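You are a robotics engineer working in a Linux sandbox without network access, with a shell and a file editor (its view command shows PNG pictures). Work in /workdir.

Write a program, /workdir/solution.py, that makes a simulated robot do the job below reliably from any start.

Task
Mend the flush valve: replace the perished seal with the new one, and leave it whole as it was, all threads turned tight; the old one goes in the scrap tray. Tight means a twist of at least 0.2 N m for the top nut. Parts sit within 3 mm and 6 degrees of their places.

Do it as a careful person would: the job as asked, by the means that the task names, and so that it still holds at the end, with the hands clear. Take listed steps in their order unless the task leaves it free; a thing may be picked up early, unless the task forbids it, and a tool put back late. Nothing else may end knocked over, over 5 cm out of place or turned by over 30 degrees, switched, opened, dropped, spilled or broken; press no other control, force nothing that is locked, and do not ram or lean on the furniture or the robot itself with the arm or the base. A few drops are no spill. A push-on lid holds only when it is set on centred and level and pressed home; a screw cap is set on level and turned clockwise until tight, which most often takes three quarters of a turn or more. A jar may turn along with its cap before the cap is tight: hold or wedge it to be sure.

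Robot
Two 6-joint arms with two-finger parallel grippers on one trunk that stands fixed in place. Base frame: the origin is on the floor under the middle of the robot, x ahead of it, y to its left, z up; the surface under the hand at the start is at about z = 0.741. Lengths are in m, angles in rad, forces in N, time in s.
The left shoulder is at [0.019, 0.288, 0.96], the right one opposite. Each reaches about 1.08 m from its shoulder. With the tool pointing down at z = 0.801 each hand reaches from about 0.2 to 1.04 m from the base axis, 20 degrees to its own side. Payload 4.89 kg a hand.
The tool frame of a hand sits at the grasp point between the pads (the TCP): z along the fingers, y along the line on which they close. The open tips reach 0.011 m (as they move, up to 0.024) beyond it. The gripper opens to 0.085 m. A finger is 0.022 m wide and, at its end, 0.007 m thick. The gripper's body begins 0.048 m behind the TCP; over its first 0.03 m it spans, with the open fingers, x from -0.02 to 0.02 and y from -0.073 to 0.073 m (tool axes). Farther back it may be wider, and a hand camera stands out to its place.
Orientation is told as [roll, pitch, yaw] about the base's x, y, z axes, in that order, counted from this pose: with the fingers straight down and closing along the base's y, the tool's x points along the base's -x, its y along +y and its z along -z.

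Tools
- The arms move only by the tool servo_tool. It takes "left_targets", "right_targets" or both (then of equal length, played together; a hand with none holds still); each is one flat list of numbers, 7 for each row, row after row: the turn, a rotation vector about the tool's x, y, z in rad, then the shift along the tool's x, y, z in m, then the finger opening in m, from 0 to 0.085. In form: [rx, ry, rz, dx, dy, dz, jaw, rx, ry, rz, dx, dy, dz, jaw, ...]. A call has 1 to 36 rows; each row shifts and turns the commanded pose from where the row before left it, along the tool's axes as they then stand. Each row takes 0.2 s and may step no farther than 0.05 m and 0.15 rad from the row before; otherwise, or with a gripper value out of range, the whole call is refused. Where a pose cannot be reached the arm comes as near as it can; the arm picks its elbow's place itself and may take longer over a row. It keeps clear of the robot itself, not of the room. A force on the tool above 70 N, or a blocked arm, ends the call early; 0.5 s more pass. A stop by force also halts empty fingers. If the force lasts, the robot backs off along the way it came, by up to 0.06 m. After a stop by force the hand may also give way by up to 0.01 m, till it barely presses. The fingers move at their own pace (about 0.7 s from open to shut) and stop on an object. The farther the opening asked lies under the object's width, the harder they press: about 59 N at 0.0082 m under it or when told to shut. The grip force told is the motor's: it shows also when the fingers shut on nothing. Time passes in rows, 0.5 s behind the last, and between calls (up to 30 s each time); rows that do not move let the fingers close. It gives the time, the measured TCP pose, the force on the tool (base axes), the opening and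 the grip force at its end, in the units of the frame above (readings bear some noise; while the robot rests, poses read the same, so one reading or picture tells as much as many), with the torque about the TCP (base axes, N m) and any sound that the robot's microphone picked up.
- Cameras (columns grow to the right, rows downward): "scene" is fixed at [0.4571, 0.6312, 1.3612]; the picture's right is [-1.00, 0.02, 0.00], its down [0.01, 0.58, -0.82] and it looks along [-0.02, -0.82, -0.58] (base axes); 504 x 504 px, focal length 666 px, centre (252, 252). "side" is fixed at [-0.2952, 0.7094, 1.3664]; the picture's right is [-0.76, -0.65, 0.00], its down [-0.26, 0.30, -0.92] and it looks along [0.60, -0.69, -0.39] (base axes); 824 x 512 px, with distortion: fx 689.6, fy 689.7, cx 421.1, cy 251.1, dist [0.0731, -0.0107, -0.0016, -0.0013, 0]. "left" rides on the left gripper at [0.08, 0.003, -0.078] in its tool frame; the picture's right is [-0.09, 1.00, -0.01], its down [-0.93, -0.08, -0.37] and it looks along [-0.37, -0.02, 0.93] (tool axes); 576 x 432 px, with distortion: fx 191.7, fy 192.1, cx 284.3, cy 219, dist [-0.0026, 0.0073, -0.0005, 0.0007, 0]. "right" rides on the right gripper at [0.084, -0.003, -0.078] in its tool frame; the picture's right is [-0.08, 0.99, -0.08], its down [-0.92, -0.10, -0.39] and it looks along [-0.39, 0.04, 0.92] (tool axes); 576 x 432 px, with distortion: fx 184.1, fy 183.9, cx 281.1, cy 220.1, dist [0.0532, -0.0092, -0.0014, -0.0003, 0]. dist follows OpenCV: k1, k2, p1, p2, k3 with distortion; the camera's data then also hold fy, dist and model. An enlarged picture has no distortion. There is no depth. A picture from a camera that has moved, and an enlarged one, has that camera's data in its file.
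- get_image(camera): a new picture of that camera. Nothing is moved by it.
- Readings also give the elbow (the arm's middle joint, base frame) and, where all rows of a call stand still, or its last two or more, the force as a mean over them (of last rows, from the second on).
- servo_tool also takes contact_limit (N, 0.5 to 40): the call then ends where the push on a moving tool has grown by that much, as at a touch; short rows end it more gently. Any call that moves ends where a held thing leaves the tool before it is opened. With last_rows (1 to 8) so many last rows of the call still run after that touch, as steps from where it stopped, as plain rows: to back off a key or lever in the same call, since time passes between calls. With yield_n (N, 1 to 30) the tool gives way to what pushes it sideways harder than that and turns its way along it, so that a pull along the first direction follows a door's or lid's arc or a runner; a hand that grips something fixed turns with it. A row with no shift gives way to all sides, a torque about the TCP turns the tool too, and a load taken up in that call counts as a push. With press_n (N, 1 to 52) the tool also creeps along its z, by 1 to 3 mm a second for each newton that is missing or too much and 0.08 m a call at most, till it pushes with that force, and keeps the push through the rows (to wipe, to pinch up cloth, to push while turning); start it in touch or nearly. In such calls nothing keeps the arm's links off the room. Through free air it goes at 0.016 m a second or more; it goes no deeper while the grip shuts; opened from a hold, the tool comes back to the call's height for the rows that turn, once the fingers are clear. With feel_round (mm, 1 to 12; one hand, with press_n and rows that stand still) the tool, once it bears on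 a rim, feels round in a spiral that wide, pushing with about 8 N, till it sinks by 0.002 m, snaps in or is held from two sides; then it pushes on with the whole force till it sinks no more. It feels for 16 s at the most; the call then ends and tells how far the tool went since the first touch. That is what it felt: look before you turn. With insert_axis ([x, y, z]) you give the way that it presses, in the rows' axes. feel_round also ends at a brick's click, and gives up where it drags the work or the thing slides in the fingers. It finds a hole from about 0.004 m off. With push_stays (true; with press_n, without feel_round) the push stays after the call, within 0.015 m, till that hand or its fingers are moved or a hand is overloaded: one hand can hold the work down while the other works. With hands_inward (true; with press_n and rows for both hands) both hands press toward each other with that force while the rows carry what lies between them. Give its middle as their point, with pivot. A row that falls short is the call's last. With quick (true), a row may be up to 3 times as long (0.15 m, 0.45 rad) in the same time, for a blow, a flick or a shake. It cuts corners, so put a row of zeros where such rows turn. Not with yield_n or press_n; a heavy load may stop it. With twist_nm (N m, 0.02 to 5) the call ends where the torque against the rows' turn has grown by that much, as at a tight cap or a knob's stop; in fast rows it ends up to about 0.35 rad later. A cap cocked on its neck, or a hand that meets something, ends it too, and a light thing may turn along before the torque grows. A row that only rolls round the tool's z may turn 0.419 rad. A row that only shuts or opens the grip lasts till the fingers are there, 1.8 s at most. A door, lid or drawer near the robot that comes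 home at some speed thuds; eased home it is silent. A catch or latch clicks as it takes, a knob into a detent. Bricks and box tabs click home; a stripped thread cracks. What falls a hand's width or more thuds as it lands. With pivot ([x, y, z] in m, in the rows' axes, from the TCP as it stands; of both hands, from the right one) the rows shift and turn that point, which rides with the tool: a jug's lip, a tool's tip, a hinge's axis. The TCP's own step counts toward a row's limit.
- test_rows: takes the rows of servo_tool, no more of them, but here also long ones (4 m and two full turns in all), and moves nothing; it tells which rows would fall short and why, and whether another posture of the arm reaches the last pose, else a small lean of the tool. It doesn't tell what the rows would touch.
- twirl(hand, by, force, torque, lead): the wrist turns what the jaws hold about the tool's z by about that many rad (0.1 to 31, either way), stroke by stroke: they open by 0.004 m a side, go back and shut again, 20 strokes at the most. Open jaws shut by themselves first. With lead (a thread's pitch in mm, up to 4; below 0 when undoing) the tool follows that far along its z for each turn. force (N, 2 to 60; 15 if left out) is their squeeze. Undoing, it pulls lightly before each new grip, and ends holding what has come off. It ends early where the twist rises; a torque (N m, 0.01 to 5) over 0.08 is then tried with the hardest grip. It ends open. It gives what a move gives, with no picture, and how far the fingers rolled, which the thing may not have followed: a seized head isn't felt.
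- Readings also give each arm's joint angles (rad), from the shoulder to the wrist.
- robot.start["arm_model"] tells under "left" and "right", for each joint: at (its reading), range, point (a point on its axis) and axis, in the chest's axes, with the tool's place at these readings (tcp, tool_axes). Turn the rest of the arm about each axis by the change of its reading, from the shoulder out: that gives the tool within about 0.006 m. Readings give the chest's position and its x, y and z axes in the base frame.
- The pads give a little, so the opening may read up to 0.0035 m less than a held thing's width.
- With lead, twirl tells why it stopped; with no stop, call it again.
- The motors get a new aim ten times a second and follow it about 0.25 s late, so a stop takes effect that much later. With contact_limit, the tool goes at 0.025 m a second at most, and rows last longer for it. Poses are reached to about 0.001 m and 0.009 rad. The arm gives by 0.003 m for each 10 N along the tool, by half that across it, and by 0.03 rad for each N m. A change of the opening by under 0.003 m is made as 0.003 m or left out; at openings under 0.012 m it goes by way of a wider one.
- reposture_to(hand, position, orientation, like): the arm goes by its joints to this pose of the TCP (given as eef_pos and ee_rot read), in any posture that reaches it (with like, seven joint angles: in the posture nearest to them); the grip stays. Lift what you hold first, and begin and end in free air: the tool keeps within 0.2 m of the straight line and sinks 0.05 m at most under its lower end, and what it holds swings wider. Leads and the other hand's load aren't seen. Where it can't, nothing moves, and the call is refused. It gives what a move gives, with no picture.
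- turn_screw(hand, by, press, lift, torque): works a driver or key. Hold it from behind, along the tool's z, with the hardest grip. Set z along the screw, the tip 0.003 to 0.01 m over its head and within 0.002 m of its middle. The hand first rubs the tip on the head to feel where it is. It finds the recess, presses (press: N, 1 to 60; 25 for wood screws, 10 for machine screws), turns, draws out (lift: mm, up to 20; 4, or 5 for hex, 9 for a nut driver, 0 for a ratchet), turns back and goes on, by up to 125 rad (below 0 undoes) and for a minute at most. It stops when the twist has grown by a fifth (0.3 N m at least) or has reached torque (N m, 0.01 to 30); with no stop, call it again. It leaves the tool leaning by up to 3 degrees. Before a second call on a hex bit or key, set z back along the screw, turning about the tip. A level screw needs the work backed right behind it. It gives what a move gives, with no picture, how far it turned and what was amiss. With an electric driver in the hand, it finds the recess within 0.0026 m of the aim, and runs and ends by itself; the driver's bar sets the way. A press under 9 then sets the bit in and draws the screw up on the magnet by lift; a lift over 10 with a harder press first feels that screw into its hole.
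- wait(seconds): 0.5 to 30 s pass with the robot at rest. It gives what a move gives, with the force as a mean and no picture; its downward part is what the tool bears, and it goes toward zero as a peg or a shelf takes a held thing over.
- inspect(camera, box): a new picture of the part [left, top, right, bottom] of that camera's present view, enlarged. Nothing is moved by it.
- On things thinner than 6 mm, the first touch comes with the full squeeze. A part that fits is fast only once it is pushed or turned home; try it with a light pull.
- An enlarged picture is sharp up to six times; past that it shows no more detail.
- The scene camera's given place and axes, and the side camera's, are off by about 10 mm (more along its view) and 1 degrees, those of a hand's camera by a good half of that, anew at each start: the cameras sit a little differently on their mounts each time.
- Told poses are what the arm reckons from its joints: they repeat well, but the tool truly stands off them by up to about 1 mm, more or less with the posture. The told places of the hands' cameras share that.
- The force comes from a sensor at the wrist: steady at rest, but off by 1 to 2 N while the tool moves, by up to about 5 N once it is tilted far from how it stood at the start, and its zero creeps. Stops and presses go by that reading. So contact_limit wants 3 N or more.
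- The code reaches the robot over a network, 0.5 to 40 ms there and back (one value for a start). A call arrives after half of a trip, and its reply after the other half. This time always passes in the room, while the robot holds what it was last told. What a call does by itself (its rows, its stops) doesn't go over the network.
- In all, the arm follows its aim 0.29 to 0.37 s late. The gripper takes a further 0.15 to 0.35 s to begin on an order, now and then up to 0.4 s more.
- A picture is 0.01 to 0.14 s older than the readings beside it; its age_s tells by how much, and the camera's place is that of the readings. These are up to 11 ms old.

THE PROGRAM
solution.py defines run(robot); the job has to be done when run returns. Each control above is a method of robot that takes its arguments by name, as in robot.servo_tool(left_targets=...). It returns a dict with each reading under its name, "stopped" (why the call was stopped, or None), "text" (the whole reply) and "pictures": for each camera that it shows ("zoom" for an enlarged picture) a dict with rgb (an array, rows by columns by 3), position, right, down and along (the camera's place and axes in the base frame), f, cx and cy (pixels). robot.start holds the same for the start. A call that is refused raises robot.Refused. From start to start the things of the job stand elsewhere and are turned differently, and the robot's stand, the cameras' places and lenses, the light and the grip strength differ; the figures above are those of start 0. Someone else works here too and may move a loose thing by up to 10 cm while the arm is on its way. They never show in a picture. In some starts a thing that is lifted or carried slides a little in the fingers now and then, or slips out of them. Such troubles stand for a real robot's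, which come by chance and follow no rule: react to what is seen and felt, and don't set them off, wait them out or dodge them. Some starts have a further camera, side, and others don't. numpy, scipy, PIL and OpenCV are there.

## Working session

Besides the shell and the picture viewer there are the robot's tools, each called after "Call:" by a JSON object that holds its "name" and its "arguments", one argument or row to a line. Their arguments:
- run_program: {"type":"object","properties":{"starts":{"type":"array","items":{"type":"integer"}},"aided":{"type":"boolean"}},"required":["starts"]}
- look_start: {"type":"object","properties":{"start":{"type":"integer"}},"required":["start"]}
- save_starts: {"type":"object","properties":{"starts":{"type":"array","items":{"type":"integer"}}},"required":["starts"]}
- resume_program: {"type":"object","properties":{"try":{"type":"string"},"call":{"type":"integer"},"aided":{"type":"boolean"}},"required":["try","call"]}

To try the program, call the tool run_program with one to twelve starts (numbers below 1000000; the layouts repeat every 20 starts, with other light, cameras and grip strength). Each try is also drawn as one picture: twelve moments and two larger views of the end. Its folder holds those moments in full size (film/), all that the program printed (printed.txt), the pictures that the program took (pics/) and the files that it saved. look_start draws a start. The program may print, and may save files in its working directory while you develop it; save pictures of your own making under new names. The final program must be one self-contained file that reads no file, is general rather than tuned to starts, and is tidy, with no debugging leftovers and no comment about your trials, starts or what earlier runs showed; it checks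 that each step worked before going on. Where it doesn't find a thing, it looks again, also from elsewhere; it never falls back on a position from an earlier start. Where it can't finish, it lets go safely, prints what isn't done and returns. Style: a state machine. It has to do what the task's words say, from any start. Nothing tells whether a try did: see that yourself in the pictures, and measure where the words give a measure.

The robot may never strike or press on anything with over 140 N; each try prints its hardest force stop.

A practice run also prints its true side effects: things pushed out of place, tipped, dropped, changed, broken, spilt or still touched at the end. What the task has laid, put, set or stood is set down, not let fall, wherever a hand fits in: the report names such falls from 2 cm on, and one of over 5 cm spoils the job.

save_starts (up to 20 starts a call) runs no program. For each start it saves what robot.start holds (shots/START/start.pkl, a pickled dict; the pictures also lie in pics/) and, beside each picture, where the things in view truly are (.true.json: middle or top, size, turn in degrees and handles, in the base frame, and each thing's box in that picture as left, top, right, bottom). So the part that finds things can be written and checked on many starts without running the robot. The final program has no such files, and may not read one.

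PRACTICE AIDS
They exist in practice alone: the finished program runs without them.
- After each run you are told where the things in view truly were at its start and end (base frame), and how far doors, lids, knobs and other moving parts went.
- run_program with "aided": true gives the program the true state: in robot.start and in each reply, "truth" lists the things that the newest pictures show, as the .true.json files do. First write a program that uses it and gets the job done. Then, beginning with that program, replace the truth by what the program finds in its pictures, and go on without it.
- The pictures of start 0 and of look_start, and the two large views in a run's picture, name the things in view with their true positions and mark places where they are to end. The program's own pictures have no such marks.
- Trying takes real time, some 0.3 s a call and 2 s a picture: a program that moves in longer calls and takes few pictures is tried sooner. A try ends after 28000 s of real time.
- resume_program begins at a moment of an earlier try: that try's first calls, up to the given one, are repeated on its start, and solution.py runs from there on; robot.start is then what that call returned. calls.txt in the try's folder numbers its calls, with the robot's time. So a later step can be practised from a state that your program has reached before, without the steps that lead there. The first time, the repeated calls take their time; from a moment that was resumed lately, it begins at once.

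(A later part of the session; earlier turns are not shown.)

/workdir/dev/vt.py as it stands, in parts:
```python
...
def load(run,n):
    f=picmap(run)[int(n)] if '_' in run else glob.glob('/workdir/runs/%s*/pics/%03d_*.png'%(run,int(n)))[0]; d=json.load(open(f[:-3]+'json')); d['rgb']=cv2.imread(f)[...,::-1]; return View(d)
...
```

Call:
{"name": "run_program", "arguments": {
  "starts": [21,23,24,35,36,27,28,29,31,32,33,34],
  "aided": true
}}

```text
start 21: the program ran to its end; ended at 626 s after 402 calls; force stops 0; side effects: none; picture: runs/017_start21/film.png
truly, at the start (base frame, m): new seal middle [0.866, 0.204, 0.769], turned -85.0 degrees; lift tube middle [0.824, -0.005, 0.815], turned -89.0 degrees; valve float middle [0.824, -0.005, 0.8], turned -89.0 degrees; valve housing middle [0.824, -0.005, 0.816], turned -89.0 degrees; top nut middle [0.824, -0.005, 0.878], turned -89.0 degrees; perished seal middle [0.824, -0.005, 0.779], turned -89.0 degrees; scrap top [0.865, -0.2, 0.758], turned 33.0 degrees; scrap tray middle [0.865, -0.2, 0.766], turned 33.0 degrees; valve board middle [0.786, -0.006, 0.754], turned -89.0 degrees; flush valve base middle [0.824, -0.005, 0.817], turned -89.0 degrees
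truly, at the end (base frame, m): new seal middle [0.826, -0.005, 0.779], turned -108.0 degrees; lift tube middle [0.826, -0.006, 0.815], turned -91.0 degrees; valve float middle [0.826, -0.005, 0.8], turned -91.0 degrees; valve housing middle [0.825, -0.005, 0.816], turned -89.0 degrees; top nut middle [0.826, -0.005, 0.878], turned 95.0 degrees; perished seal middle [0.863, -0.203, 0.761], turned -121.0 degrees; scrap top [0.866, -0.2, 0.758], turned 32.0 degrees; scrap tray middle [0.866, -0.2, 0.766], turned 32.0 degrees; yellow t-shirt middle [0.995, 0.433, 0.77], its own corners (two of the hem, then the upper outer ends) [[0.932, 0.45, 0.744], [0.962, 0.363, 0.744], [0.993, 0.337, 0.743], [0.949, 0.514, 0.743]], the middle of its top edge [1.095, 0.415, 0.744], 20% lying open; flush valve base middle [0.826, -0.005, 0.817], turned -89.0 degrees; valve board middle [0.787, -0.005, 0.754], turned -89.0 degrees; fire extinguisher middle [1.018, -0.558, 0.907], turned -179.0 degrees
The valve is mended and the old seal is in the scrap tray.

start 23: the program ran to its end; ended at 554 s after 373 calls; force stops 0; side effects: none; picture: runs/017_start23/film.png
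truly, at the start (base frame, m): new seal middle [0.567, 0.261, 0.772], turned -93.0 degrees; lift tube middle [0.511, 0.058, 0.818], turned -93.0 degrees; valve float middle [0.511, 0.058, 0.804], turned -93.0 degrees; valve housing middle [0.511, 0.058, 0.819], turned -93.0 degrees; top nut middle [0.511, 0.058, 0.884], turned 138.0 degrees; perished seal middle [0.511, 0.058, 0.782], turned -93.0 degrees; scrap top [0.524, -0.154, 0.761], turned 88.0 degrees; scrap tray middle [0.524, -0.154, 0.769], turned 88.0 degrees; yellow t-shirt middle [0.712, 0.483, 0.772], its own corners (two of the hem, then the upper outer ends) [[0.65, 0.504, 0.745], [0.675, 0.415, 0.745], [0.704, 0.386, 0.745], [0.672, 0.567, 0.745]], the middle of its top edge [0.811, 0.457, 0.746], 20% lying open; valve leaflet middle [0.749, 0.045, 0.876], turned -90.0 degrees; flush valve base middle [0.511, 0.058, 0.82], turned -93.0 degrees; valve board middle [0.471, 0.06, 0.756], turned -93.0 degrees; fire extinguisher middle [0.663, -0.503, 0.912], turned 177.0 degrees
truly, at the end (base frame, m): new seal middle [0.511, 0.058, 0.782], turned -71.0 degrees; lift tube middle [0.511, 0.059, 0.818], turned -93.0 degrees; valve float middle [0.511, 0.059, 0.804], turned -94.0 degrees; valve housing middle [0.511, 0.057, 0.819], turned -93.0 degrees; top nut middle [0.511, 0.058, 0.883], turned -170.0 degrees; perished seal middle [0.524, -0.154, 0.764], turned -127.0 degrees; scrap top [0.525, -0.154, 0.761], turned 88.0 degrees; scrap tray middle [0.525, -0.154, 0.769], turned 88.0 degrees; yellow t-shirt middle [0.712, 0.483, 0.772], its own corners (two of the hem, then the upper outer ends) [[0.65, 0.504, 0.745], [0.675, 0.415, 0.745], [0.704, 0.386, 0.745], [0.672, 0.567, 0.745]], the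 middle of its top edge [0.811, 0.457, 0.746], 20% lying open; flush valve base middle [0.511, 0.058, 0.82], turned -94.0 degrees; valve board middle [0.471, 0.06, 0.756], turned -93.0 degrees; fire extinguisher middle [0.663, -0.503, 0.912], turned 177.0 degrees
The valve is mended and the old seal is in the scrap tray.

start 24: the program ran to its end; ended at 547 s after 367 calls; force stops 0; side effects: none; picture: runs/017_start24/film.png
truly, at the start (base frame, m): new seal middle [0.509, 0.206, 0.758], turned -109.0 degrees; lift tube middle [0.494, -0.009, 0.805], turned -80.0 degrees; valve float middle [0.494, -0.009, 0.79], turned -80.0 degrees; valve housing middle [0.494, -0.009, 0.806], turned -80.0 degrees; top nut middle [0.494, -0.009, 0.872], turned 144.0 degrees; perished seal middle [0.494, -0.009, 0.768], turned -80.0 degrees; scrap top [0.54, -0.206, 0.747], turned -145.0 degrees; fire extinguisher middle [0.763, -0.527, 0.897], turned -170.0 degrees; scrap tray middle [0.54, -0.206, 0.756], turned -145.0 degrees; flush valve base middle [0.494, -0.009, 0.807], turned -80.0 degrees; yellow t-shirt middle [0.6, 0.449, 0.758], its own corners (two of the hem, then the upper outer ends) [[0.535, 0.456, 0.732], [0.578, 0.375, 0.732], [0.612, 0.353, 0.731], [0.543, 0.523, 0.731]], the middle of its top edge [0.702, 0.445, 0.732], 20% lying open; valve leaflet middle [0.777, 0.033, 0.863], turned -96.0 degrees; valve board middle [0.455, -0.016, 0.743], turned -80.0 degrees
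truly, at the end (base frame, m): new seal middle [0.494, -0.009, 0.768], turned -108.0 degrees; lift tube middle [0.494, -0.008, 0.805], turned -79.0 degrees; valve float middle [0.494, -0.008, 0.79], turned -79.0 degrees; valve housing middle [0.494, -0.01, 0.806], turned -82.0 degrees; top nut middle [0.494, -0.009, 0.87], turned 31.0 degrees; perished seal middle [0.541, -0.205, 0.75], turned -115.0 degrees; scrap top [0.541, -0.206, 0.747], turned -145.0 degrees; scrap tray middle [0.541, -0.206, 0.756], turned -145.0 degrees; yellow t-shirt middle [0.6, 0.449, 0.758], its own corners (two of the hem, then the upper outer ends) [[0.535, 0.456, 0.732], [0.578, 0.375, 0.732], [0.612, 0.353, 0.731], [0.543, 0.523, 0.731]], the middle of its top edge [0.702, 0.445, 0.732], 20% lying open; flush valve base middle [0.494, -0.009, 0.807], turned -82.0 degrees; valve board middle [0.455, -0.016, 0.743], turned -80.0 degrees; fire extinguisher middle [0.763, -0.527, 0.897], turned -170.0 degrees
The valve is mended and the old seal is in the scrap tray.

start 35: the program ran to its end; ended at 601 s after 413 calls; force stops 0; side effects: none; picture: runs/017_start35/film.png
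truly, at the start (base frame, m): new seal middle [0.543, 0.194, 0.772], turned 101.0 degrees; lift tube middle [0.488, -0.012, 0.818], turned -92.0 degrees; valve float middle [0.488, -0.012, 0.803], turned -92.0 degrees; valve housing middle [0.488, -0.012, 0.819], turned -92.0 degrees; top nut middle [0.488, -0.012, 0.884], turned 105.0 degrees; perished seal middle [0.488, -0.012, 0.782], turned -92.0 degrees; scrap top [0.525, -0.233, 0.761], turned -14.0 degrees; scrap tray middle [0.525, -0.233, 0.769], turned -14.0 degrees; flush valve base middle [0.488, -0.012, 0.82], turned -92.0 degrees; valve board middle [0.449, -0.01, 0.757], turned -92.0 degrees; valve leaflet middle [0.766, 0.006, 0.877], turned -100.0 degrees
truly, at the end (base frame, m): new seal middle [0.488, -0.012, 0.782], turned 142.0 degrees; lift tube middle [0.489, -0.012, 0.818], turned -91.0 degrees; valve float middle [0.489, -0.011, 0.803], turned -91.0 degrees; valve housing middle [0.488, -0.012, 0.819], turned -94.0 degrees; top nut middle [0.488, -0.012, 0.882], turned -61.0 degrees; perished seal middle [0.526, -0.234, 0.764], turned -135.0 degrees; scrap top [0.526, -0.233, 0.761], turned -14.0 degrees; scrap tray middle [0.526, -0.233, 0.769], turned -14.0 degrees; yellow t-shirt middle [0.687, 0.415, 0.772], its own corners (two of the hem, then the upper outer ends) [[0.624, 0.435, 0.746], [0.649, 0.347, 0.746], [0.679, 0.318, 0.745], [0.646, 0.498, 0.745]], the middle of its top edge [0.785, 0.39, 0.746], 20% lying open; flush valve base middle [0.488, -0.012, 0.82], turned -93.0 degrees; valve board middle [0.449, -0.01, 0.757], turned -92.0 degrees; fire extinguisher middle [0.645, -0.574, 0.91], turned 178.0 degrees
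Setback while trying to pull off the old seal: the right hand did not get where it was sent
Setback while trying to start the new seal on the rod: the left hand was stopped: stopped in row 12 (left hand): the held thing left the tool; the commanded pose is now the measured one
Setback while trying to start the nut on its thread: the right hand did not get where it was sent
The valve is mended and the old seal is in the scrap tray.

start 36: the program ran to its end; ended at 616 s after 408 calls; force stops 0; side effects: none; picture: runs/017_start36/film.png
truly, at the start (base frame, m): new seal middle [0.545, 0.18, 0.765], turned -111.0 degrees; lift tube middle [0.491, -0.012, 0.808], turned -94.0 degrees; valve float middle [0.491, -0.012, 0.794], turned -94.0 degrees; valve housing middle [0.491, -0.012, 0.809], turned -94.0 degrees; top nut middle [0.491, -0.012, 0.869], turned -94.0 degrees; perished seal middle [0.491, -0.012, 0.774], turned -94.0 degrees; scrap top [0.504, -0.204, 0.754], turned 68.0 degrees; scrap tray middle [0.504, -0.204, 0.763], turned 68.0 degrees; valve leaflet middle [0.738, -0.111, 0.871], turned -100.0 degrees; yellow t-shirt middle [0.706, 0.407, 0.766], its own corners (two of the hem, then the upper outer ends) [[0.644, 0.43, 0.74], [0.666, 0.341, 0.74], [0.694, 0.312, 0.74], [0.668, 0.493, 0.74]], the middle of its top edge [0.803, 0.379, 0.74], 20% lying open; fire extinguisher middle [0.631, -0.575, 0.908], turned 176.0 degrees; flush valve base middle [0.491, -0.012, 0.81], turned -94.0 degrees; valve board middle [0.454, -0.009, 0.75], turned -94.0 degrees
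truly, at the end (base frame, m): new seal middle [0.491, -0.012, 0.774], turned -112.0 degrees; lift tube middle [0.491, -0.012, 0.808], turned -95.0 degrees; valve float middle [0.491, -0.012, 0.794], turned -96.0 degrees; valve housing middle [0.491, -0.012, 0.809], turned -96.0 degrees; top nut middle [0.491, -0.012, 0.869], turned 46.0 degrees; perished seal middle [0.502, -0.207, 0.757], turned -127.0 degrees; scrap top [0.504, -0.204, 0.754], turned 68.0 degrees; scrap tray middle [0.504, -0.204, 0.763], turned 68.0 degrees; yellow t-shirt middle [0.706, 0.407, 0.766], its own corners (two of the hem, then the upper outer ends) [[0.644, 0.43, 0.74], [0.666, 0.341, 0.74], [0.694, 0.312, 0.74], [0.668, 0.493, 0.74]], the middle of its top edge [0.803, 0.379, 0.74], 20% lying open; flush valve base middle [0.491, -0.012, 0.81], turned -95.0 degrees; valve board middle [0.454, -0.009, 0.75], turned -94.0 degrees; fire extinguisher middle [0.631, -0.575, 0.908], turned 176.0 degrees
Setback while trying to pull off the old seal: the right hand did not get where it was sent
Setback while trying to start the nut on its thread: the right hand did not get where it was sent
The valve is mended and the old seal is in the scrap tray.

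start 27: the program ran to its end; ended at 628 s after 398 calls; force stops 0; side effects: none; picture: runs/017_start27/film.png
truly, at the start (base frame, m): new seal middle [0.699, 0.208, 0.761], turned 83.0 degrees; valve float middle [0.632, 0.004, 0.792], turned -97.0 degrees; valve housing middle [0.632, 0.004, 0.808], turned -97.0 degrees; top nut middle [0.632, 0.004, 0.872], turned -97.0 degrees; perished seal middle [0.632, 0.004, 0.77], turned -97.0 degrees; scrap top [0.641, -0.213, 0.75], turned -64.0 degrees; scrap tray middle [0.641, -0.213, 0.759], turned -64.0 degrees; fire extinguisher middle [0.744, -0.566, 0.901], turned 173.0 degrees
truly, at the end (base frame, m): new seal middle [0.632, 0.004, 0.771], turned 82.0 degrees; lift tube middle [0.632, 0.004, 0.807], turned -98.0 degrees; valve housing middle [0.632, 0.003, 0.808], turned -98.0 degrees; top nut middle [0.632, 0.004, 0.872], turned -12.0 degrees; perished seal middle [0.641, -0.211, 0.753], turned -138.0 degrees; scrap top [0.641, -0.213, 0.75], turned -64.0 degrees; scrap tray middle [0.641, -0.213, 0.759], turned -64.0 degrees; yellow t-shirt middle [0.863, 0.413, 0.761], its own corners (two of the hem, then the upper outer ends) [[0.802, 0.439, 0.734], [0.82, 0.349, 0.734], [0.847, 0.318, 0.734], [0.829, 0.5, 0.734]], the middle of its top edge [0.959, 0.381, 0.734], 20% lying open; flush valve base middle [0.632, 0.004, 0.809], turned -98.0 degrees; valve board middle [0.592, 0.008, 0.745], turned -97.0 degrees; fire extinguisher middle [0.744, -0.566, 0.901], turned 173.0 degrees
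The valve is mended and the old seal is in the scrap tray.

start 28: the program ran to its end; ended at 293 s after 382 calls; force stops 0; side effects: none; picture: runs/017_start28/film.png
truly, at the start (base frame, m): new seal middle [0.477, 0.111, 0.771], turned -99.0 degrees; lift tube middle [0.425, -0.084, 0.814], turned -92.0 degrees; valve float middle [0.425, -0.084, 0.8], turned -92.0 degrees; valve housing middle [0.425, -0.084, 0.815], turned -92.0 degrees; top nut middle [0.425, -0.084, 0.874], turned -92.0 degrees; perished seal middle [0.425, -0.084, 0.78], turned -92.0 degrees; scrap top [0.455, -0.283, 0.761], turned 2.0 degrees; valve leaflet middle [0.738, -0.217, 0.877], turned -102.0 degrees; scrap tray middle [0.455, -0.283, 0.769], turned 2.0 degrees; yellow t-shirt middle [0.625, 0.342, 0.772], its own corners (two of the hem, then the upper outer ends) [[0.563, 0.363, 0.746], [0.588, 0.274, 0.746], [0.618, 0.246, 0.746], [0.585, 0.426, 0.746]], the middle of its top edge [0.724, 0.318, 0.746], 20% lying open; fire extinguisher middle [0.586, -0.646, 0.911], turned 178.0 degrees; flush valve base middle [0.425, -0.084, 0.816], turned -92.0 degrees; valve board middle [0.388, -0.083, 0.756], turned -92.0 degrees
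truly, at the end (base frame, m): new seal middle [0.477, 0.111, 0.771], turned -99.0 degrees; lift tube middle [0.425, -0.084, 0.814], turned -91.0 degrees; valve float middle [0.425, -0.085, 0.8], turned -91.0 degrees; valve housing middle [0.425, -0.085, 0.815], turned -91.0 degrees; top nut middle [0.289, -0.224, 0.771], turned -42.0 degrees; perished seal middle [0.425, -0.084, 0.78], turned -91.0 degrees; scrap top [0.455, -0.283, 0.761], turned 2.0 degrees; scrap tray middle [0.455, -0.283, 0.769], turned 2.0 degrees; flush valve base middle [0.425, -0.084, 0.816], turned -91.0 degrees; valve board middle [0.388, -0.083, 0.756], turned -92.0 degrees; yellow t-shirt middle [0.625, 0.342, 0.772], its own corners (two of the hem, then the upper outer ends) [[0.563, 0.363, 0.746], [0.588, 0.274, 0.746], [0.618, 0.246, 0.746], [0.585, 0.426, 0.746]], the middle of its top edge [0.724, 0.318, 0.746], 20% lying open; fire extinguisher middle [0.586, -0.646, 0.911], turned 178.0 degrees
Setback while trying to set the nut aside: the left hand was stopped: stopped in row 8 (left hand): the held thing left the tool; the commanded pose is now the measured one
Setback while trying to set the nut aside: the nut does not show from close by
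Setback while trying to set the nut aside: the left hand does not reach the place of the nut
Setback while trying to set the nut aside: the left hand does not reach the place of the nut
Setback while trying to set the nut aside: the left hand does not reach the place of the nut
Not done: set the nut aside; take off the housing; take off the tube and the float; pull off the old seal; put the old seal in the scrap tray; start the new seal on the rod; push the new seal home; put back the tube and the float; put back the housing; start the nut on its thread; turn the housing as it was; tighten the nut; inspect the work

start 29: the program ran to its end; ended at 325 s after 246 calls; force stops 0; side effects: none; picture: runs/017_start29/film.png
truly, at the start (base frame, m): new seal middle [0.6, 0.073, 0.771], turned 82.0 degrees; lift tube middle [0.522, -0.121, 0.818], turned -99.0 degrees; valve float middle [0.522, -0.121, 0.803], turned -99.0 degrees; valve housing middle [0.522, -0.121, 0.819], turned -99.0 degrees; top nut middle [0.522, -0.121, 0.882], turned -99.0 degrees; perished seal middle [0.522, -0.121, 0.781], turned -99.0 degrees; scrap top [0.509, -0.349, 0.76], turned 1.0 degrees; scrap tray middle [0.509, -0.349, 0.769], turned 1.0 degrees; valve leaflet middle [0.758, -0.263, 0.876], turned -105.0 degrees; fire extinguisher middle [0.607, -0.699, 0.909], turned 171.0 degrees
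truly, at the end (base frame, m): new seal middle [0.6, 0.073, 0.771], turned 82.0 degrees; lift tube middle [0.417, 0.058, 0.79], turned -99.0 degrees; valve float middle [0.41, -0.009, 0.771], turned 160.0 degrees; valve housing middle [0.385, -0.098, 0.811], turned -99.0 degrees; top nut middle [0.383, -0.229, 0.765], turned -99.0 degrees; perished seal middle [0.498, -0.135, 0.789], turned -94.0 degrees; scrap top [0.509, -0.349, 0.76], turned 1.0 degrees; scrap tray middle [0.509, -0.349, 0.769], turned 1.0 degrees; flush valve base middle [0.498, -0.135, 0.828], turned -94.0 degrees; yellow t-shirt middle [0.771, 0.277, 0.771], its own corners (two of the hem, then the upper outer ends) [[0.712, 0.306, 0.745], [0.726, 0.215, 0.745], [0.751, 0.183, 0.744], [0.741, 0.366, 0.744]], the middle of its top edge [0.866, 0.24, 0.745], 20% lying open; valve board middle [0.483, -0.114, 0.756], turned -99.0 degrees; fire extinguisher middle [0.607, -0.699, 0.909], turned 171.0 degrees; valve leaflet middle [0.758, -0.263, 0.876], turned -105.0 degrees
Setback while trying to pull off the old seal: the right hand did not get where it was sent
Setback while trying to pull off the old seal: the left hand did not get where it was sent
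Setback while trying to pull off the old seal: the left hand did not get where it was sent
Setback while trying to pull off the old seal: the left hand did not get where it was sent
Setback while trying to pull off the old seal: the left hand did not get where it was sent
Not done: pull off the old seal; put the old seal in the scrap tray; start the new seal on the rod; push the new seal home; put back the tube and the float; put back the housing; start the nut on its thread; turn the housing as it was; tighten the nut; inspect the work

start 31: the program ran to its end; ended at 631 s after 419 calls; force stops 0; side effects: none; picture: runs/017_start31/film.png
truly, at the start (base frame, m): new seal middle [0.549, 0.123, 0.771], turned -90.0 degrees; lift tube middle [0.481, -0.076, 0.818], turned -96.0 degrees; valve float middle [0.481, -0.076, 0.803], turned -96.0 degrees; valve housing middle [0.481, -0.076, 0.818], turned -96.0 degrees; top nut middle [0.481, -0.076, 0.883], turned 172.0 degrees; perished seal middle [0.481, -0.076, 0.781], turned -96.0 degrees; scrap top [0.479, -0.291, 0.761], turned 103.0 degrees; valve leaflet middle [0.795, -0.136, 0.877], turned -94.0 degrees; scrap tray middle [0.479, -0.291, 0.769], turned 103.0 degrees; fire extinguisher middle [0.599, -0.646, 0.912], turned 174.0 degrees; flush valve base middle [0.481, -0.076, 0.82], turned -96.0 degrees
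truly, at the end (base frame, m): new seal middle [0.481, -0.077, 0.781], turned -89.0 degrees; lift tube middle [0.481, -0.076, 0.818], turned -97.0 degrees; valve float middle [0.481, -0.076, 0.803], turned -97.0 degrees; valve housing middle [0.481, -0.076, 0.818], turned -98.0 degrees; top nut middle [0.482, -0.076, 0.881], turned 72.0 degrees; perished seal middle [0.48, -0.29, 0.764], turned -108.0 degrees; scrap top [0.48, -0.291, 0.761], turned 103.0 degrees; scrap tray middle [0.48, -0.291, 0.769], turned 103.0 degrees; yellow t-shirt middle [0.709, 0.335, 0.772], its own corners (two of the hem, then the upper outer ends) [[0.648, 0.36, 0.746], [0.667, 0.27, 0.746], [0.694, 0.24, 0.745], [0.674, 0.422, 0.745]], the middle of its top edge [0.806, 0.303, 0.746], 20% lying open; flush valve base middle [0.482, -0.076, 0.82], turned -97.0 degrees; valve board middle [0.442, -0.072, 0.756], turned -96.0 degrees; fire extinguisher middle [0.599, -0.646, 0.912], turned 174.0 degrees
Setback while trying to pull off the old seal: the right hand did not get where it was sent
Setback while trying to start the nut on its thread: the right hand did not get where it was sent
Setback while trying to inspect the work: the right hand did not get where it was sent
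The valve is mended and the old seal is in the scrap tray.

start 32: the program ran to its end; ended at 314 s after 232 calls; force stops 0; side effects: none; picture: runs/017_start32/film.png
truly, at the start (base frame, m): new seal middle [0.914, 0.219, 0.759], turned 81.0 degrees; lift tube middle [0.849, 0.028, 0.802], turned -98.0 degrees; valve float middle [0.849, 0.028, 0.788], turned -98.0 degrees; valve housing middle [0.849, 0.028, 0.803], turned -98.0 degrees; top nut middle [0.849, 0.028, 0.864], turned -11.0 degrees; perished seal middle [0.849, 0.028, 0.768], turned -98.0 degrees; scrap top [0.841, -0.172, 0.748], turned 110.0 degrees; scrap tray middle [0.841, -0.172, 0.756], turned 110.0 degrees
truly, at the end (base frame, m): new seal middle [0.914, 0.219, 0.759], turned 81.0 degrees; lift tube middle [0.745, 0.195, 0.776], turned -97.0 degrees; valve float middle [0.745, 0.195, 0.762], turned -97.0 degrees; valve housing middle [0.718, 0.066, 0.796], turned -98.0 degrees; top nut middle [0.689, -0.005, 0.753], turned -143.0 degrees; perished seal middle [0.848, 0.028, 0.827], turned -99.0 degrees; scrap top [0.841, -0.172, 0.748], turned 110.0 degrees; scrap tray middle [0.841, -0.172, 0.756], turned 110.0 degrees; yellow t-shirt middle [1.092, 0.431, 0.76], its own corners (two of the hem, then the upper outer ends) [[1.033, 0.458, 0.734], [1.048, 0.367, 0.734], [1.074, 0.336, 0.733], [1.061, 0.518, 0.733]], the middle of its top edge [1.188, 0.396, 0.734], 20% lying open; flush valve base middle [0.849, 0.028, 0.804], turned -98.0 degrees; valve board middle [0.812, 0.033, 0.744], turned -98.0 degrees; fire extinguisher middle [0.949, -0.544, 0.902], turned 172.0 degrees
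Setback while trying to pull off the old seal: the right hand was stopped: stopped in row 12 (right hand): the held thing left the tool; the commanded pose is now the measured one
Setback while trying to pull off the old seal: the left hand was stopped: stopped in row 3 (right hand): the held thing left the tool; the commanded pose is now the measured one
Setback while trying to pull off the old seal: the old seal does not show from close by
Setback while trying to pull off the old seal: the fingers met something on their way to the old seal
Setback while trying to pull off the old seal: the right hand does not reach the place of the old seal
Not done: pull off the old seal; put the old seal in the scrap tray; start the new seal on the rod; push the new seal home; put back the tube and the float; put back the housing; start the nut on its thread; turn the housing as it was; tighten the nut; inspect the work

start 33: the program ran to its end; ended at 555 s after 381 calls; force stops 0; side effects: none; picture: runs/017_start33/film.png
truly, at the start (base frame, m): new seal middle [0.696, 0.2, 0.76], turned 85.0 degrees; lift tube middle [0.708, -0.006, 0.806], turned -75.0 degrees; valve float middle [0.708, -0.006, 0.791], turned -75.0 degrees; valve housing middle [0.708, -0.006, 0.807], turned -75.0 degrees; top nut middle [0.708, -0.006, 0.87], turned 59.0 degrees; perished seal middle [0.708, -0.006, 0.77], turned -75.0 degrees; scrap top [0.767, -0.198, 0.75], turned -144.0 degrees; flush valve base middle [0.708, -0.006, 0.808], turned -75.0 degrees; valve board middle [0.671, -0.015, 0.745], turned -75.0 degrees; scrap tray middle [0.767, -0.198, 0.759], turned -144.0 degrees; valve leaflet middle [0.942, 0.144, 0.866], turned -73.0 degrees; yellow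 t-shirt middle [0.774, 0.46, 0.761], its own corners (two of the hem, then the upper outer ends) [[0.708, 0.462, 0.735], [0.758, 0.385, 0.735], [0.794, 0.366, 0.734], [0.71, 0.529, 0.734]], the middle of its top edge [0.875, 0.465, 0.735], 20% lying open
truly, at the end (base frame, m): new seal middle [0.708, -0.006, 0.77], turned 83.0 degrees; lift tube middle [0.708, -0.006, 0.806], turned -75.0 degrees; valve float middle [0.709, -0.006, 0.791], turned -75.0 degrees; valve housing middle [0.708, -0.006, 0.806], turned -76.0 degrees; top nut middle [0.708, -0.006, 0.868], turned 12.0 degrees; perished seal middle [0.767, -0.197, 0.753], turned -95.0 degrees; scrap top [0.767, -0.199, 0.75], turned -144.0 degrees; scrap tray middle [0.767, -0.199, 0.759], turned -144.0 degrees; yellow t-shirt middle [0.774, 0.46, 0.761], its own corners (two of the hem, then the upper outer ends) [[0.708, 0.462, 0.735], [0.758, 0.385, 0.735], [0.794, 0.366, 0.734], [0.71, 0.529, 0.734]], the middle of its top edge [0.875, 0.465, 0.735], 20% lying open; flush valve base middle [0.708, -0.006, 0.808], turned -76.0 degrees; valve board middle [0.671, -0.016, 0.745], turned -75.0 degrees; fire extinguisher middle [1.024, -0.499, 0.898], turned -165.0 degrees
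The valve is mended and the old seal is in the scrap tray.

start 34: the program ran to its end; ended at 545 s after 375 calls; force stops 0; side effects: none; picture: runs/017_start34/film.png
truly, at the start (base frame, m): new seal middle [0.633, 0.173, 0.771], turned 72.0 degrees; lift tube middle [0.558, -0.006, 0.814], turned -101.0 degrees; valve float middle [0.558, -0.006, 0.8], turned -101.0 degrees; valve housing middle [0.558, -0.006, 0.815], turned -101.0 degrees; top nut middle [0.558, -0.006, 0.875], turned 156.0 degrees; perished seal middle [0.558, -0.006, 0.78], turned -101.0 degrees; scrap top [0.546, -0.196, 0.761], turned -141.0 degrees; scrap tray middle [0.546, -0.196, 0.769], turned -141.0 degrees; flush valve base middle [0.558, -0.006, 0.816], turned -101.0 degrees; valve board middle [0.522, 0.001, 0.756], turned -101.0 degrees; yellow t-shirt middle [0.823, 0.383, 0.773], its own corners (two of the hem, then the upper outer ends) [[0.765, 0.413, 0.747], [0.776, 0.322, 0.747], [0.8, 0.29, 0.746], [0.796, 0.473, 0.746]], the middle of its top edge [0.917, 0.343, 0.747], 20% lying open; valve leaflet middle [0.861, -0.119, 0.878], turned -105.0 degrees
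truly, at the end (base frame, m): new seal middle [0.559, -0.007, 0.78], turned 71.0 degrees; lift tube middle [0.559, -0.007, 0.814], turned -100.0 degrees; valve float middle [0.559, -0.007, 0.8], turned -101.0 degrees; valve housing middle [0.559, -0.006, 0.815], turned -100.0 degrees; top nut middle [0.559, -0.006, 0.874], turned 91.0 degrees; perished seal middle [0.545, -0.199, 0.764], turned -121.0 degrees; scrap top [0.547, -0.196, 0.761], turned -142.0 degrees; scrap tray middle [0.547, -0.196, 0.769], turned -142.0 degrees; yellow t-shirt middle [0.823, 0.383, 0.773], its own corners (two of the hem, then the upper outer ends) [[0.765, 0.413, 0.747], [0.776, 0.322, 0.747], [0.8, 0.29, 0.746], [0.796, 0.473, 0.746]], the middle of its top edge [0.917, 0.343, 0.747], 20% lying open; flush valve base middle [0.559, -0.006, 0.816], turned -102.0 degrees; valve board middle [0.522, 0.001, 0.756], turned -101.0 degrees; fire extinguisher middle [0.629, -0.584, 0.913], turned 169.0 degrees
The valve is mended and the old seal is in the scrap tray.
```

```bash
cd /workdir && for s in 35 31; do echo "-- $s"; grep -B5 'SETBACK.*did not get' runs/017_start$s/log.txt | grep -v "match\| pic " | cut -c1-330 | head -9; done; echo "-- 29"; awk '/== pull_seal/{f=1} f' runs/017_start29/log.txt | grep -v " pic \w* *$" | cut -c1-400 | head -34
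```

```text
-- 35
== pull_seal t186 real 421
138 l make_room/stand_by t188 [398.8 292.9 1027.5] F[-0.3 0.2 -1.4] M0.01 g34.0 
140 r approach/travel t192 [514.8 -5.4 833.1] F[-0.4 -1.6 3.0] M0.09 g72.5  {ed seal [489 -11 783] y-92 t2} {ve base [490 -11 821] y-92 t2}
!! SETBACK Setback('the right hand did not get where it was sent')
--
319 l shut/set_jaw t433 [364.4 -134.6 784.0] F[-0.2 0.1 0.6] M0.03 g29.3 
320 l lift_off/lift t436 [364.1 -134.3 928.4] F[-0.2 -0.1 -0.2] M0.00 g29.3  {top nut [363 -134 910] y-4 t0}
321 r make_room/stand_by t438 [389.1 -272.0 1020.1] F[0.7 -0.4 -0.8] M0.04 g85.3 
323 l offer/travel t440 [488.6 -12.1 928.4] F[-0.1 0.1 0.4] M0.03 g29.3  {top nut [488 -12 910] y-3 t0}
-- 31
== pull_seal t213 real 507
155 l make_room/stand_by t215 [412.7 233.3 1028.9] F[0.2 0.7 0.3] M-0.04 g34.0 
157 r approach/travel t219 [559.4 -51.6 834.9] F[1.6 -0.1 -0.5] M0.10 g72.4 
!! SETBACK Setback('the right hand did not get where it was sent')
--
312 l shut/set_jaw t431 [349.7 -187.6 784.9] F[0.1 -0.1 0.3] M0.00 g28.4 
313 l lift_off/lift t435 [349.6 -188.1 928.1] F[-0.5 0.1 -0.5] M-0.03 g28.4  {top nut [351 -189 909] y-61 t0}
314 r make_room/stand_by t436 [404.7 -257.0 1008.2] F[-17.8 -17.7 0.0] M1.34 g66.8  {top nut [357 -186 909] y-59 t4}
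316 l offer/travel t439 [480.9 -76.4 927.7] F[-0.5 -0.1 -0.4] M0.00 g28.4  {top nut [483 -77 908] y-46 t0}
-- 29
== pull_seal t233 real 572
174 l make_room/stand_by t235 [473.5 191.4 1025.9] F[-1.4 0.9 -0.1] M0.01 g33.2 
176 r approach/travel t239 [578.3 -105.7 832.5] F[1.0 1.0 1.3] M0.08 g72.4 
!! SETBACK Setback('the right hand did not get where it was sent')
== recover t239 real 582
177 r attempt/recover t241 [578.3 -105.7 832.4] F[0.9 1.2 2.5] M0.04 g72.4 
178 l attempt/recover t242 [473.4 191.0 1025.8] F[-1.1 0.4 -1.0] M0.03 g33.2 
179 l let_go/set_jaw t243 [473.4 191.0 1025.8] F[-1.1 0.4 -1.0] M0.03 g53.2 
180 r let_go/set_jaw t245 [582.2 -105.0 833.3] F[8.9 3.0 -0.8] M0.08 g81.5 
181 r recover/stand_by t248 [376.5 -400.3 1033.0] F[1.1 0.9 -0.5] M0.04 g85.3  {ed seal [498 -135 789] y-94 t0} {ve base [498 -135 828] y-94 t0}
== pull_seal t248 real 610
183 r approach/travel t252 [516.5 -126.6 843.3] F[-1.2 1.6 24.3] M0.07 g72.4 
   match recognise old seal sup 0.44 d[10.0 1.1 -10.3] tilt 0.0 ERR[33.6 15.4 -18.5] ttilt 0
186 r lookouts/travel t255 [479.1 -146.3 988.2] F[0.5 0.8 -0.8] M0.04 g72.4 
   match recognise old seal sup 0.31 d[-1.0 -9.0 -21.8] tilt 0.0 ERR[22.7 5.3 -30.1] ttilt 0
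   match recognise old seal sup 0.37 d[-2.5 -1.6 0.0] tilt 0.0 ERR[10.9 -1.3 -8.3] ttilt 0
   match recognise old seal sup 0.40 d[11.0 10.2 -3.9] tilt 0.0 ERR[34.7 24.6 -12.2] ttilt 0
   match recognise old seal sup 0.60 d[1.7 14.6 -9.2] tilt 0.0 ERR[-79.7 233.9 -39.4] ttilt 0
   match recognise old seal sup 0.56 d[0.3 1.0 0.0] tilt 0.0 ERR[-79.9 225.5 -30.1] ttilt 0
   match recognise old seal sup 0.82 d[1.7 9.0 -5.2] tilt 4.6 ERR[-79.6 228.5 -35.3] ttilt 0
191 l make_room/stand_by t257 [309.6 319.0 1026.6] F[-0.4 1.2 -0.3] M-0.02 g53.2 
193 r approach/travel t260 [412.5 89.7 819.0] F[-0.4 0.8 -0.1] M0.01 g72.4 
   match recognise old seal sup 0.34 d[12.9 -4.0 -3.4] tilt 0.0 ERR[-67.0 221.5 -33.6] ttilt 0
   match recognise old seal sup 0.33 d[0.5 2.6 0.0] tilt 0.0 ERR[-67.4 222.3 -30.1] ttilt 0
   match recognise old seal sup 0.36 d[10.1 -4.9 -3.9] tilt 28.4 ERR[-71.2 220.9 -34.4] ttilt 0
196 r lookouts/travel t264 [374.0 64.3 990.2] F[0.6 0.3 -0.5] M0.06 g72.4 
   match recognise old seal sup 0.50 d[6.1 5.0 -3.8] tilt 0.0 ERR[-75.2 194.4 -33.9] ttilt 0
   match recognise old seal sup 0.53 d[0.5 0.1 0.0] tilt 0.0 ERR[-76.4 193.9 -30.1] ttilt 0
   match recognise old seal sup 0.33 d[10.3 7.6 -11.1] tilt 3.2 ERR[-71.2 197.0 -41.2] ttilt 0
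   match recognise old seal sup 0.78 d[1.9 -4.9 -6.8] tilt 0.0 ERR[-64.4 199.4 -36.9] ttilt 0
   match recognise old seal sup 0.58 d[0.8 0.3 0.0] tilt 0.0 ERR[-66.8 198.5 -30.1] ttilt 0
   match recognise old seal sup 0.87 d[-0.6 -5.8 -2.4] tilt 5.5 ERR[-66.7 198.6 -32.5] ttilt 0
200 l make_room/stand_by t265 [380.2 257.3 1026.6] F[-1.7 1.5 -0.6] M0.00 g53.7 
202 r approach/travel t268 [425.4 62.1 818.7] F[-0.3 0.7 0.1] M0.02 g72.4 
```

```bash
cd /workdir && echo "-- 32"; awk '/== pull_seal/{f=1} f' runs/017_start32/log.txt | grep -v " pic \w* *$" | cut -c1-190 | head -60
```

```text
-- 32
== pull_seal t191 real 432
138 l make_room/stand_by t194 [792.6 339.0 1014.9] F[-1.5 -0.8 0.5] M0.08 g32.8 
140 r approach/travel t198 [845.0 22.6 817.3] F[-0.4 0.1 -0.6] M0.00 g72.4  {umb nut [822 -100 510] y-98 t0}
141 pic right {umb nut [831 -41 510] y-98 t0} {umb nut [822 -100 510] y-98 t0}
   match recognise old seal sup 0.97 d[-0.5 0.0 0.4] tilt 0.0 ERR[-0.1 -0.2 0.7] ttilt 0
   match recognise old seal sup 0.97 d[-0.0 -0.1 0.0] tilt 0.0 ERR[0.1 0.2 0.4] ttilt 0
142 r approach/settle t199 [846.1 23.1 818.9] F[-0.8 -0.1 -0.5] M-0.01 g72.4  {umb nut [831 -41 510] y-98 t0} {umb nut [822 -100 510] y-98 t0}
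143 r approach/settle t200 [845.6 24.0 818.9] F[-0.2 0.0 -0.4] M0.01 g72.4  {umb nut [831 -41 510] y-98 t0} {umb nut [822 -100 510] y-98 t0}
144 r approach/feel t202 [845.6 24.2 779.6] F[-0.5 0.0 -0.1] M0.01 g72.4  {umb nut [831 -41 510] y-98 t0} {umb nut [822 -100 510] y-98 t0}
145 pic right {umb nut [831 -41 510] y-98 t0} {umb nut [822 -100 510] y-98 t0}
   match recognise old seal sup 0.94 d[0.2 -0.4 0.6] tilt 0.0 ERR[0.2 -0.2 1.0] ttilt 0
   match recognise old seal sup 0.94 d[-0.1 -0.3 0.0] tilt 0.0 ERR[0.8 1.0 0.4] ttilt 0
146 r approach/settle t203 [846.5 24.4 778.4] F[-0.5 0.1 -0.2] M0.01 g72.4  {umb nut [831 -41 510] y-98 t0} {umb nut [822 -100 510] y-98 t0}
147 r approach/settle t204 [846.7 23.5 779.6] F[-0.3 0.1 -0.5] M0.01 g72.4  {umb nut [831 -41 510] y-98 t0} {umb nut [822 -100 510] y-98 t0}
148 r shut/set_jaw t206 [846.7 23.5 779.8] F[-0.7 -0.0 -0.3] M-0.02 g51.2  {umb nut [831 -41 510] y-98 t0} {umb nut [822 -100 510] y-98 t0}
149 l hold_rod/travel t209 [849.6 88.2 864.6] F[-2.2 -2.7 -0.7] M0.30 g22.0  {umb nut [831 -41 510] y-98 t0} {umb nut [822 -100 510] y-98 t0}
150 l hold_rod/feel t212 [848.5 43.3 865.3] F[-1.9 -2.5 -0.5] M0.24 g22.0  {umb nut [831 -41 510] y-98 t0} {umb nut [822 -100 510] y-98 t0}
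151 l hold_rod/settle t213 [848.7 43.2 864.6] F[-2.6 -2.4 -0.1] M0.30 g22.0  {umb nut [831 -41 510] y-98 t0} {umb nut [822 -100 510] y-98 t0}
152 l shut/set_jaw t215 [848.8 43.2 864.7] F[-1.3 -2.4 -0.5] M0.20 g7.2  {umb nut [831 -41 510] y-98 t0} {umb nut [822 -100 510] y-98 t0}
153 l press/lift t216 [848.8 43.2 864.7] F[-4.6 -2.5 16.4] M0.25 g7.2  {umb nut [831 -41 510] y-98 t0} {umb nut [822 -100 510] y-98 t0}
154 l press/lift t218 [848.8 43.2 864.6] F[-5.9 -2.4 22.0] M0.21 g7.2  {umb nut [831 -41 510] y-98 t0} {umb nut [822 -100 510] y-98 t0}
155 r slide_seal/lift t219 [846.0 23.8 779.8] F[5.6 1.5 -12.5] M-0.01 g51.2  {umb nut [831 -41 510] y-98 t0} {umb nut [822 -100 510] y-98 t0}
156 r slide_seal/lift t221 [845.0 23.7 785.6] F[3.5 0.1 -18.4] M-0.05 g51.2  {ed seal [847 28 774] y-98 t1} {umb nut [831 -41 510] y-98 t0} {umb nut [822 -100 510] y-98 t0}
157 l press/lift t222 [849.1 43.1 864.5] F[-8.1 -2.4 25.4] M0.20 g7.2  {umb nut [831 -41 510] y-98 t0} {umb nut [822 -100 510] y-98 t0}
158 r slide_seal/lift t225 [844.0 25.0 855.1] F[-4.9 0.1 2.9] M0.01 g36.0 stopped in row 12 (right hand): the held thing left the tool; the commanded pose is now the measured one {ed seal [8
!! SETBACK Setback('the right hand was stopped: stopped in row 12 (right hand): the held thing left the tool; the commanded pose is now the measured one')
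== recover t225 real 554
159 r attempt/recover t227 [843.9 25.0 855.0] F[-2.9 0.1 0.8] M0.06 g36.0  {umb nut [831 -41 510] y-98 t0} {umb nut [822 -100 510] y-98 t0}
160 l attempt/recover t228 [849.8 43.1 864.4] F[-3.6 -2.4 2.2] M0.16 g7.2  {umb nut [831 -41 510] y-98 t0} {umb nut [822 -100 510] y-98 t0}
161 l let_go/set_jaw t230 [851.4 43.4 864.4] F[2.7 -3.3 1.6] M0.13 g22.0  {umb nut [831 -41 510] y-98 t0} {umb nut [822 -100 510] y-98 t0}
162 l recover/release_rod t231 [851.1 88.2 862.6] F[-2.6 -3.3 -0.9] M0.31 g22.0 stopped in row 3 (right hand): the held thing left the tool; the commanded pose is now the measured one {ed se
!! SETBACK Setback('the left hand was stopped: stopped in row 3 (right hand): the held thing left the tool; the commanded pose is now the measured one')
== recover t231 real 583
163 r attempt/recover t232 [844.7 24.6 854.4] F[-0.6 0.3 -0.1] M-0.01 g35.2 
164 l attempt/recover t234 [851.2 88.4 862.8] F[-2.5 -3.3 -0.9] M0.33 g22.0 
165 l let_go/set_jaw t235 [851.2 88.4 862.8] F[-2.5 -3.2 -0.9] M0.31 g22.0 
166 l recover/release_rod t236 [852.4 133.6 862.6] F[-2.4 -2.9 -0.7] M0.27 g22.0 
167 l let_go/set_jaw t237 [852.4 133.7 862.5] F[-2.4 -3.1 -0.7] M0.28 g42.0 
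168 l recover/stand_by t240 [792.2 338.9 1014.2] F[-0.9 -1.1 0.2] M0.07 g42.0  {umb nut [822 -100 510] y-98 t0}
169 r let_go/set_jaw t241 [844.7 24.3 854.6] F[-0.6 0.4 -0.8] M-0.02 g55.3  {umb nut [831 -41 510] y-98 t0} {umb nut [822 -100 510] y-98 t0}
170 r recover/stand_by t244 [705.5 -253.7 1013.3] F[-0.5 0.4 0.0] M-0.02 g55.3 
== pull_seal t244 real 619
172 r approach/travel t247 [844.5 26.1 893.6] F[-0.4 0.1 -0.7] M0.00 g72.4  {umb nut [831 -41 510] y-98 t0}
   match recognise old seal sup 0.24 d[-11.8 10.2 5.3] tilt 0.0 ERR[-13.8 12.8 21.9] ttilt 4
175 r lookouts/travel t250 [803.0 5.3 973.2] F[-0.5 0.1 -0.3] M-0.03 g72.4 
   match recognise old seal sup 0.74 d[-3.2 -2.2 -2.7] tilt 0.0 ERR[-2.9 -2.4 -61.3] ttilt 4
   match recognise old seal sup 0.73 d[0.3 0.2 0.0] tilt 0.0 ERR[-3.9 -3.0 -58.6] ttilt 4
179 r approach/travel t253 [841.6 20.8 818.4] F[-0.5 0.5 -0.7] M-0.01 g72.4  {umb nut [822 -100 510] y-98 t0}
180 pic right {umb nut [831 -41 510] y-98 t0} {umb nut [822 -100 510] y-98 t0}
   match recognise old seal sup 0.47 d[7.8 -2.9 -4.4] tilt 0.0 ERR[3.8 -5.9 -63.1] ttilt 4
   match recognise old seal sup 0.54 d[-1.6 1.4 0.0] tilt 0.0 ERR[-0.9 -9.9 -58.6] ttilt 4
182 r lookouts/travel t256 [801.2 -0.4 973.7] F[-0.5 0.2 -0.4] M-0.02 g72.4 
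   match recognise old seal sup 0.76 d[-3.3 -2.4 -2.7] tilt 0.0 ERR[-3.0 -2.6 -61.4] ttilt 4
   match recognise old seal sup 0.75 d[0.2 0.2 0.0] tilt 0.0 ERR[-4.1 -3.3 -58.6] ttilt 4
186 r approach/travel t259 [841.8 20.2 818.6] F[-0.6 0.2 -0.8] M-0.02 g72.4  {umb nut [831 -41 510] y-98 t0} {umb nut [822 -100 510] y-98 t0}
187 pic right {umb nut [831 -41 510] y-98 t0} {umb nut [822 -100 510] y-98 t0}
   match recognise old seal sup 0.50 d[7.0 -3.9 -3.7] tilt 0.0 ERR[2.9 -7.2 -62.3] ttilt 4
   match recognise old seal sup 0.53 d[-1.3 1.7 0.0] tilt 0.0 ERR[-0.9 -10.0 -58.6] ttilt 4
189 r lookouts/travel t262 [801.5 -0.7 973.7] F[-0.7 0.3 -0.3] M-0.04 g72.4 
   match recognise old seal sup 0.75 d[-3.2 -2.4 -3.1] tilt 0.0 ERR[-2.9 -2.6 -61.8] ttilt 4
```

```bash
cd /workdir && for s in 29 31 35; do echo "-- $s"; grep -E "^[0-9]+ r .*stand_by|SETBACK|^[0-9]+ test" runs/017_start$s/log.txt | cut -c1-150 | head -9; done; ls runs/017_start29; sed -n 176,177p runs/017_start29/calls.txt | cut -c1-300; python - <<'E'
import pickle,numpy as np
s=pickle.load(open('/workdir/shots/29/start.pkl','rb'))
np.set_printoptions(precision=3,suppress=True)
for k,v in s['arm_model']['right'].items(): print(k,np.array(v).tolist())
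print(s['right_joint angles'],s['right_eef_pos'])
E
ls dev
```

```text
-- 29
18 r make_room/stand_by t22 [371.5 -399.9 1022.6] F[0.9 0.3 -0.8] M0.05 g85.3 
38 r survey_board/stand_by t44 [374.0 -399.8 1026.2] F[1.3 0.6 -0.4] M0.05 g85.3 
125 r make_room/stand_by t173 [327.1 -414.2 1026.7] F[1.0 0.2 -0.8] M0.06 g85.3 
135 r make_room/stand_by t185 [432.9 -380.6 1026.1] F[0.6 0.8 0.0] M0.02 g85.3 
!! SETBACK Setback('the right hand did not get where it was sent')
181 r recover/stand_by t248 [376.5 -400.3 1033.0] F[1.1 0.9 -0.5] M0.04 g85.3  {ed seal [498 -135 789] y-94 t0} {ve base [498 -135 828] y-94 t0}
!! SETBACK Setback('the left hand did not get where it was sent')
!! SETBACK Setback('the left hand did not get where it was sent')
!! SETBACK Setback('the left hand did not get where it was sent')
-- 31
18 r make_room/stand_by t23 [345.0 -365.4 1022.3] F[1.0 0.0 -0.8] M0.03 g85.2 
38 r survey_board/stand_by t45 [348.7 -363.5 1029.2] F[1.2 0.2 -0.3] M0.01 g85.2 
106 r make_room/stand_by t150 [325.9 -372.3 1029.3] F[0.9 0.1 -0.1] M0.02 g85.2 
115 r make_room/stand_by t162 [430.7 -334.1 1028.2] F[0.6 -0.4 -0.4] M0.01 g85.2 
!! SETBACK Setback('the right hand did not get where it was sent')
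162 r recover/stand_by t228 [349.5 -363.3 1028.2] F[0.5 0.1 -0.7] M0.01 g85.2 
225 r make_room/stand_by t315 [347.9 -363.2 1028.5] F[0.8 0.3 -0.5] M-0.03 g66.0 
258 r make_room/stand_by t356 [347.6 -363.0 1028.8] F[1.9 0.6 0.0] M0.00 g66.0 
280 r make_room/stand_by t388 [348.4 -362.4 1029.4] F[0.6 0.1 0.0] M0.00 g66.0 
-- 35
18 r make_room/stand_by t22 [378.1 -307.2 1023.3] F[0.5 0.1 -1.2] M0.00 g85.3  {guisher [645 -574 910] y178 t0}
38 r survey_board/stand_by t45 [375.5 -307.4 1026.5] F[0.3 -0.3 -0.8] M0.01 g85.3 
91 r make_room/stand_by t125 [301.0 -341.0 1026.9] F[0.8 -0.8 -0.3] M0.06 g85.3 
101 r make_room/stand_by t138 [403.0 -296.1 1026.4] F[0.2 -0.2 -0.9] M0.03 g85.3 
!! SETBACK Setback('the right hand did not get where it was sent')
145 r recover/stand_by t201 [376.6 -308.3 1026.1] F[1.0 -0.7 -0.7] M0.07 g85.3 
200 r make_room/stand_by t278 [375.2 -306.7 1026.7] F[0.6 -0.3 -1.1] M0.05 g66.8 
!! SETBACK Setback('the left hand was stopped: stopped in row 12 (left hand): the held thing left the tool; the commanded pose is now the measured one
249 r make_room/stand_by t336 [376.0 -307.8 1025.9] F[1.2 -0.5 -0.5] M0.05 g85.3 
calls.txt
film
film.png
log.txt
matches.pkl
pics
printed.txt
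solution.py
176 239.3 s servo_tool
177 240.7 s servo_tool
at [-0.17157, -0.05131, 0.0, 1.60099, 1.55003, 1.57062, -0.17191]
range [[-2.96706, 2.96706], [-1.65806, 1.95477], [0.0, 0.0], [0.03491, 2.86234], [-1.15192, 4.76475], [-2.96706, 2.96706], [-3.05433, 3.05433]]
point [[0.06, -0.42, 0.0], [0.0836, -0.284, 0.0], [0.0836, -0.284, 0.0], [0.0397, -0.4094, 0.4244], [0.4259, -0.4763, 0.4327], [0.4475, -0.3511, 0.4327], [0.5461, -0.3682, 0.3328]]
axis [[0.0, 0.0, 1.0], [0.1707, 0.9853, 0.0], [0.0, 0.0, 0.0], [0.1707, 0.9853, 0.0], [-0.1707, -0.9853, 0.0], [-0.9853, 0.1707, -0.0004], [0.0004, 0.0002, -1.0]]
slides [False, False, False, False, False, False, False]
tcp [0.5462, -0.3682, 0.1907]
tool_axes [[-1.0, -0.0004, -0.0004], [-0.0004, 1.0, 0.0002], [0.0004, 0.0002, -1.0]]
[-0.171, -0.051, 0.0, 1.6, 1.55, 1.571, -0.173] [0.5461, -0.368, 1.1508]
ed.py
ev.py
exp3.py
head2.py
lib0.py
ov.py
ph.py
pil.py
rematch.py
sm.py
sol.py
t1.py
t2.py
t3.py
t4.py
t5.py
t6.py
t7.py
vt.py
wrap.py
yaw.py
```

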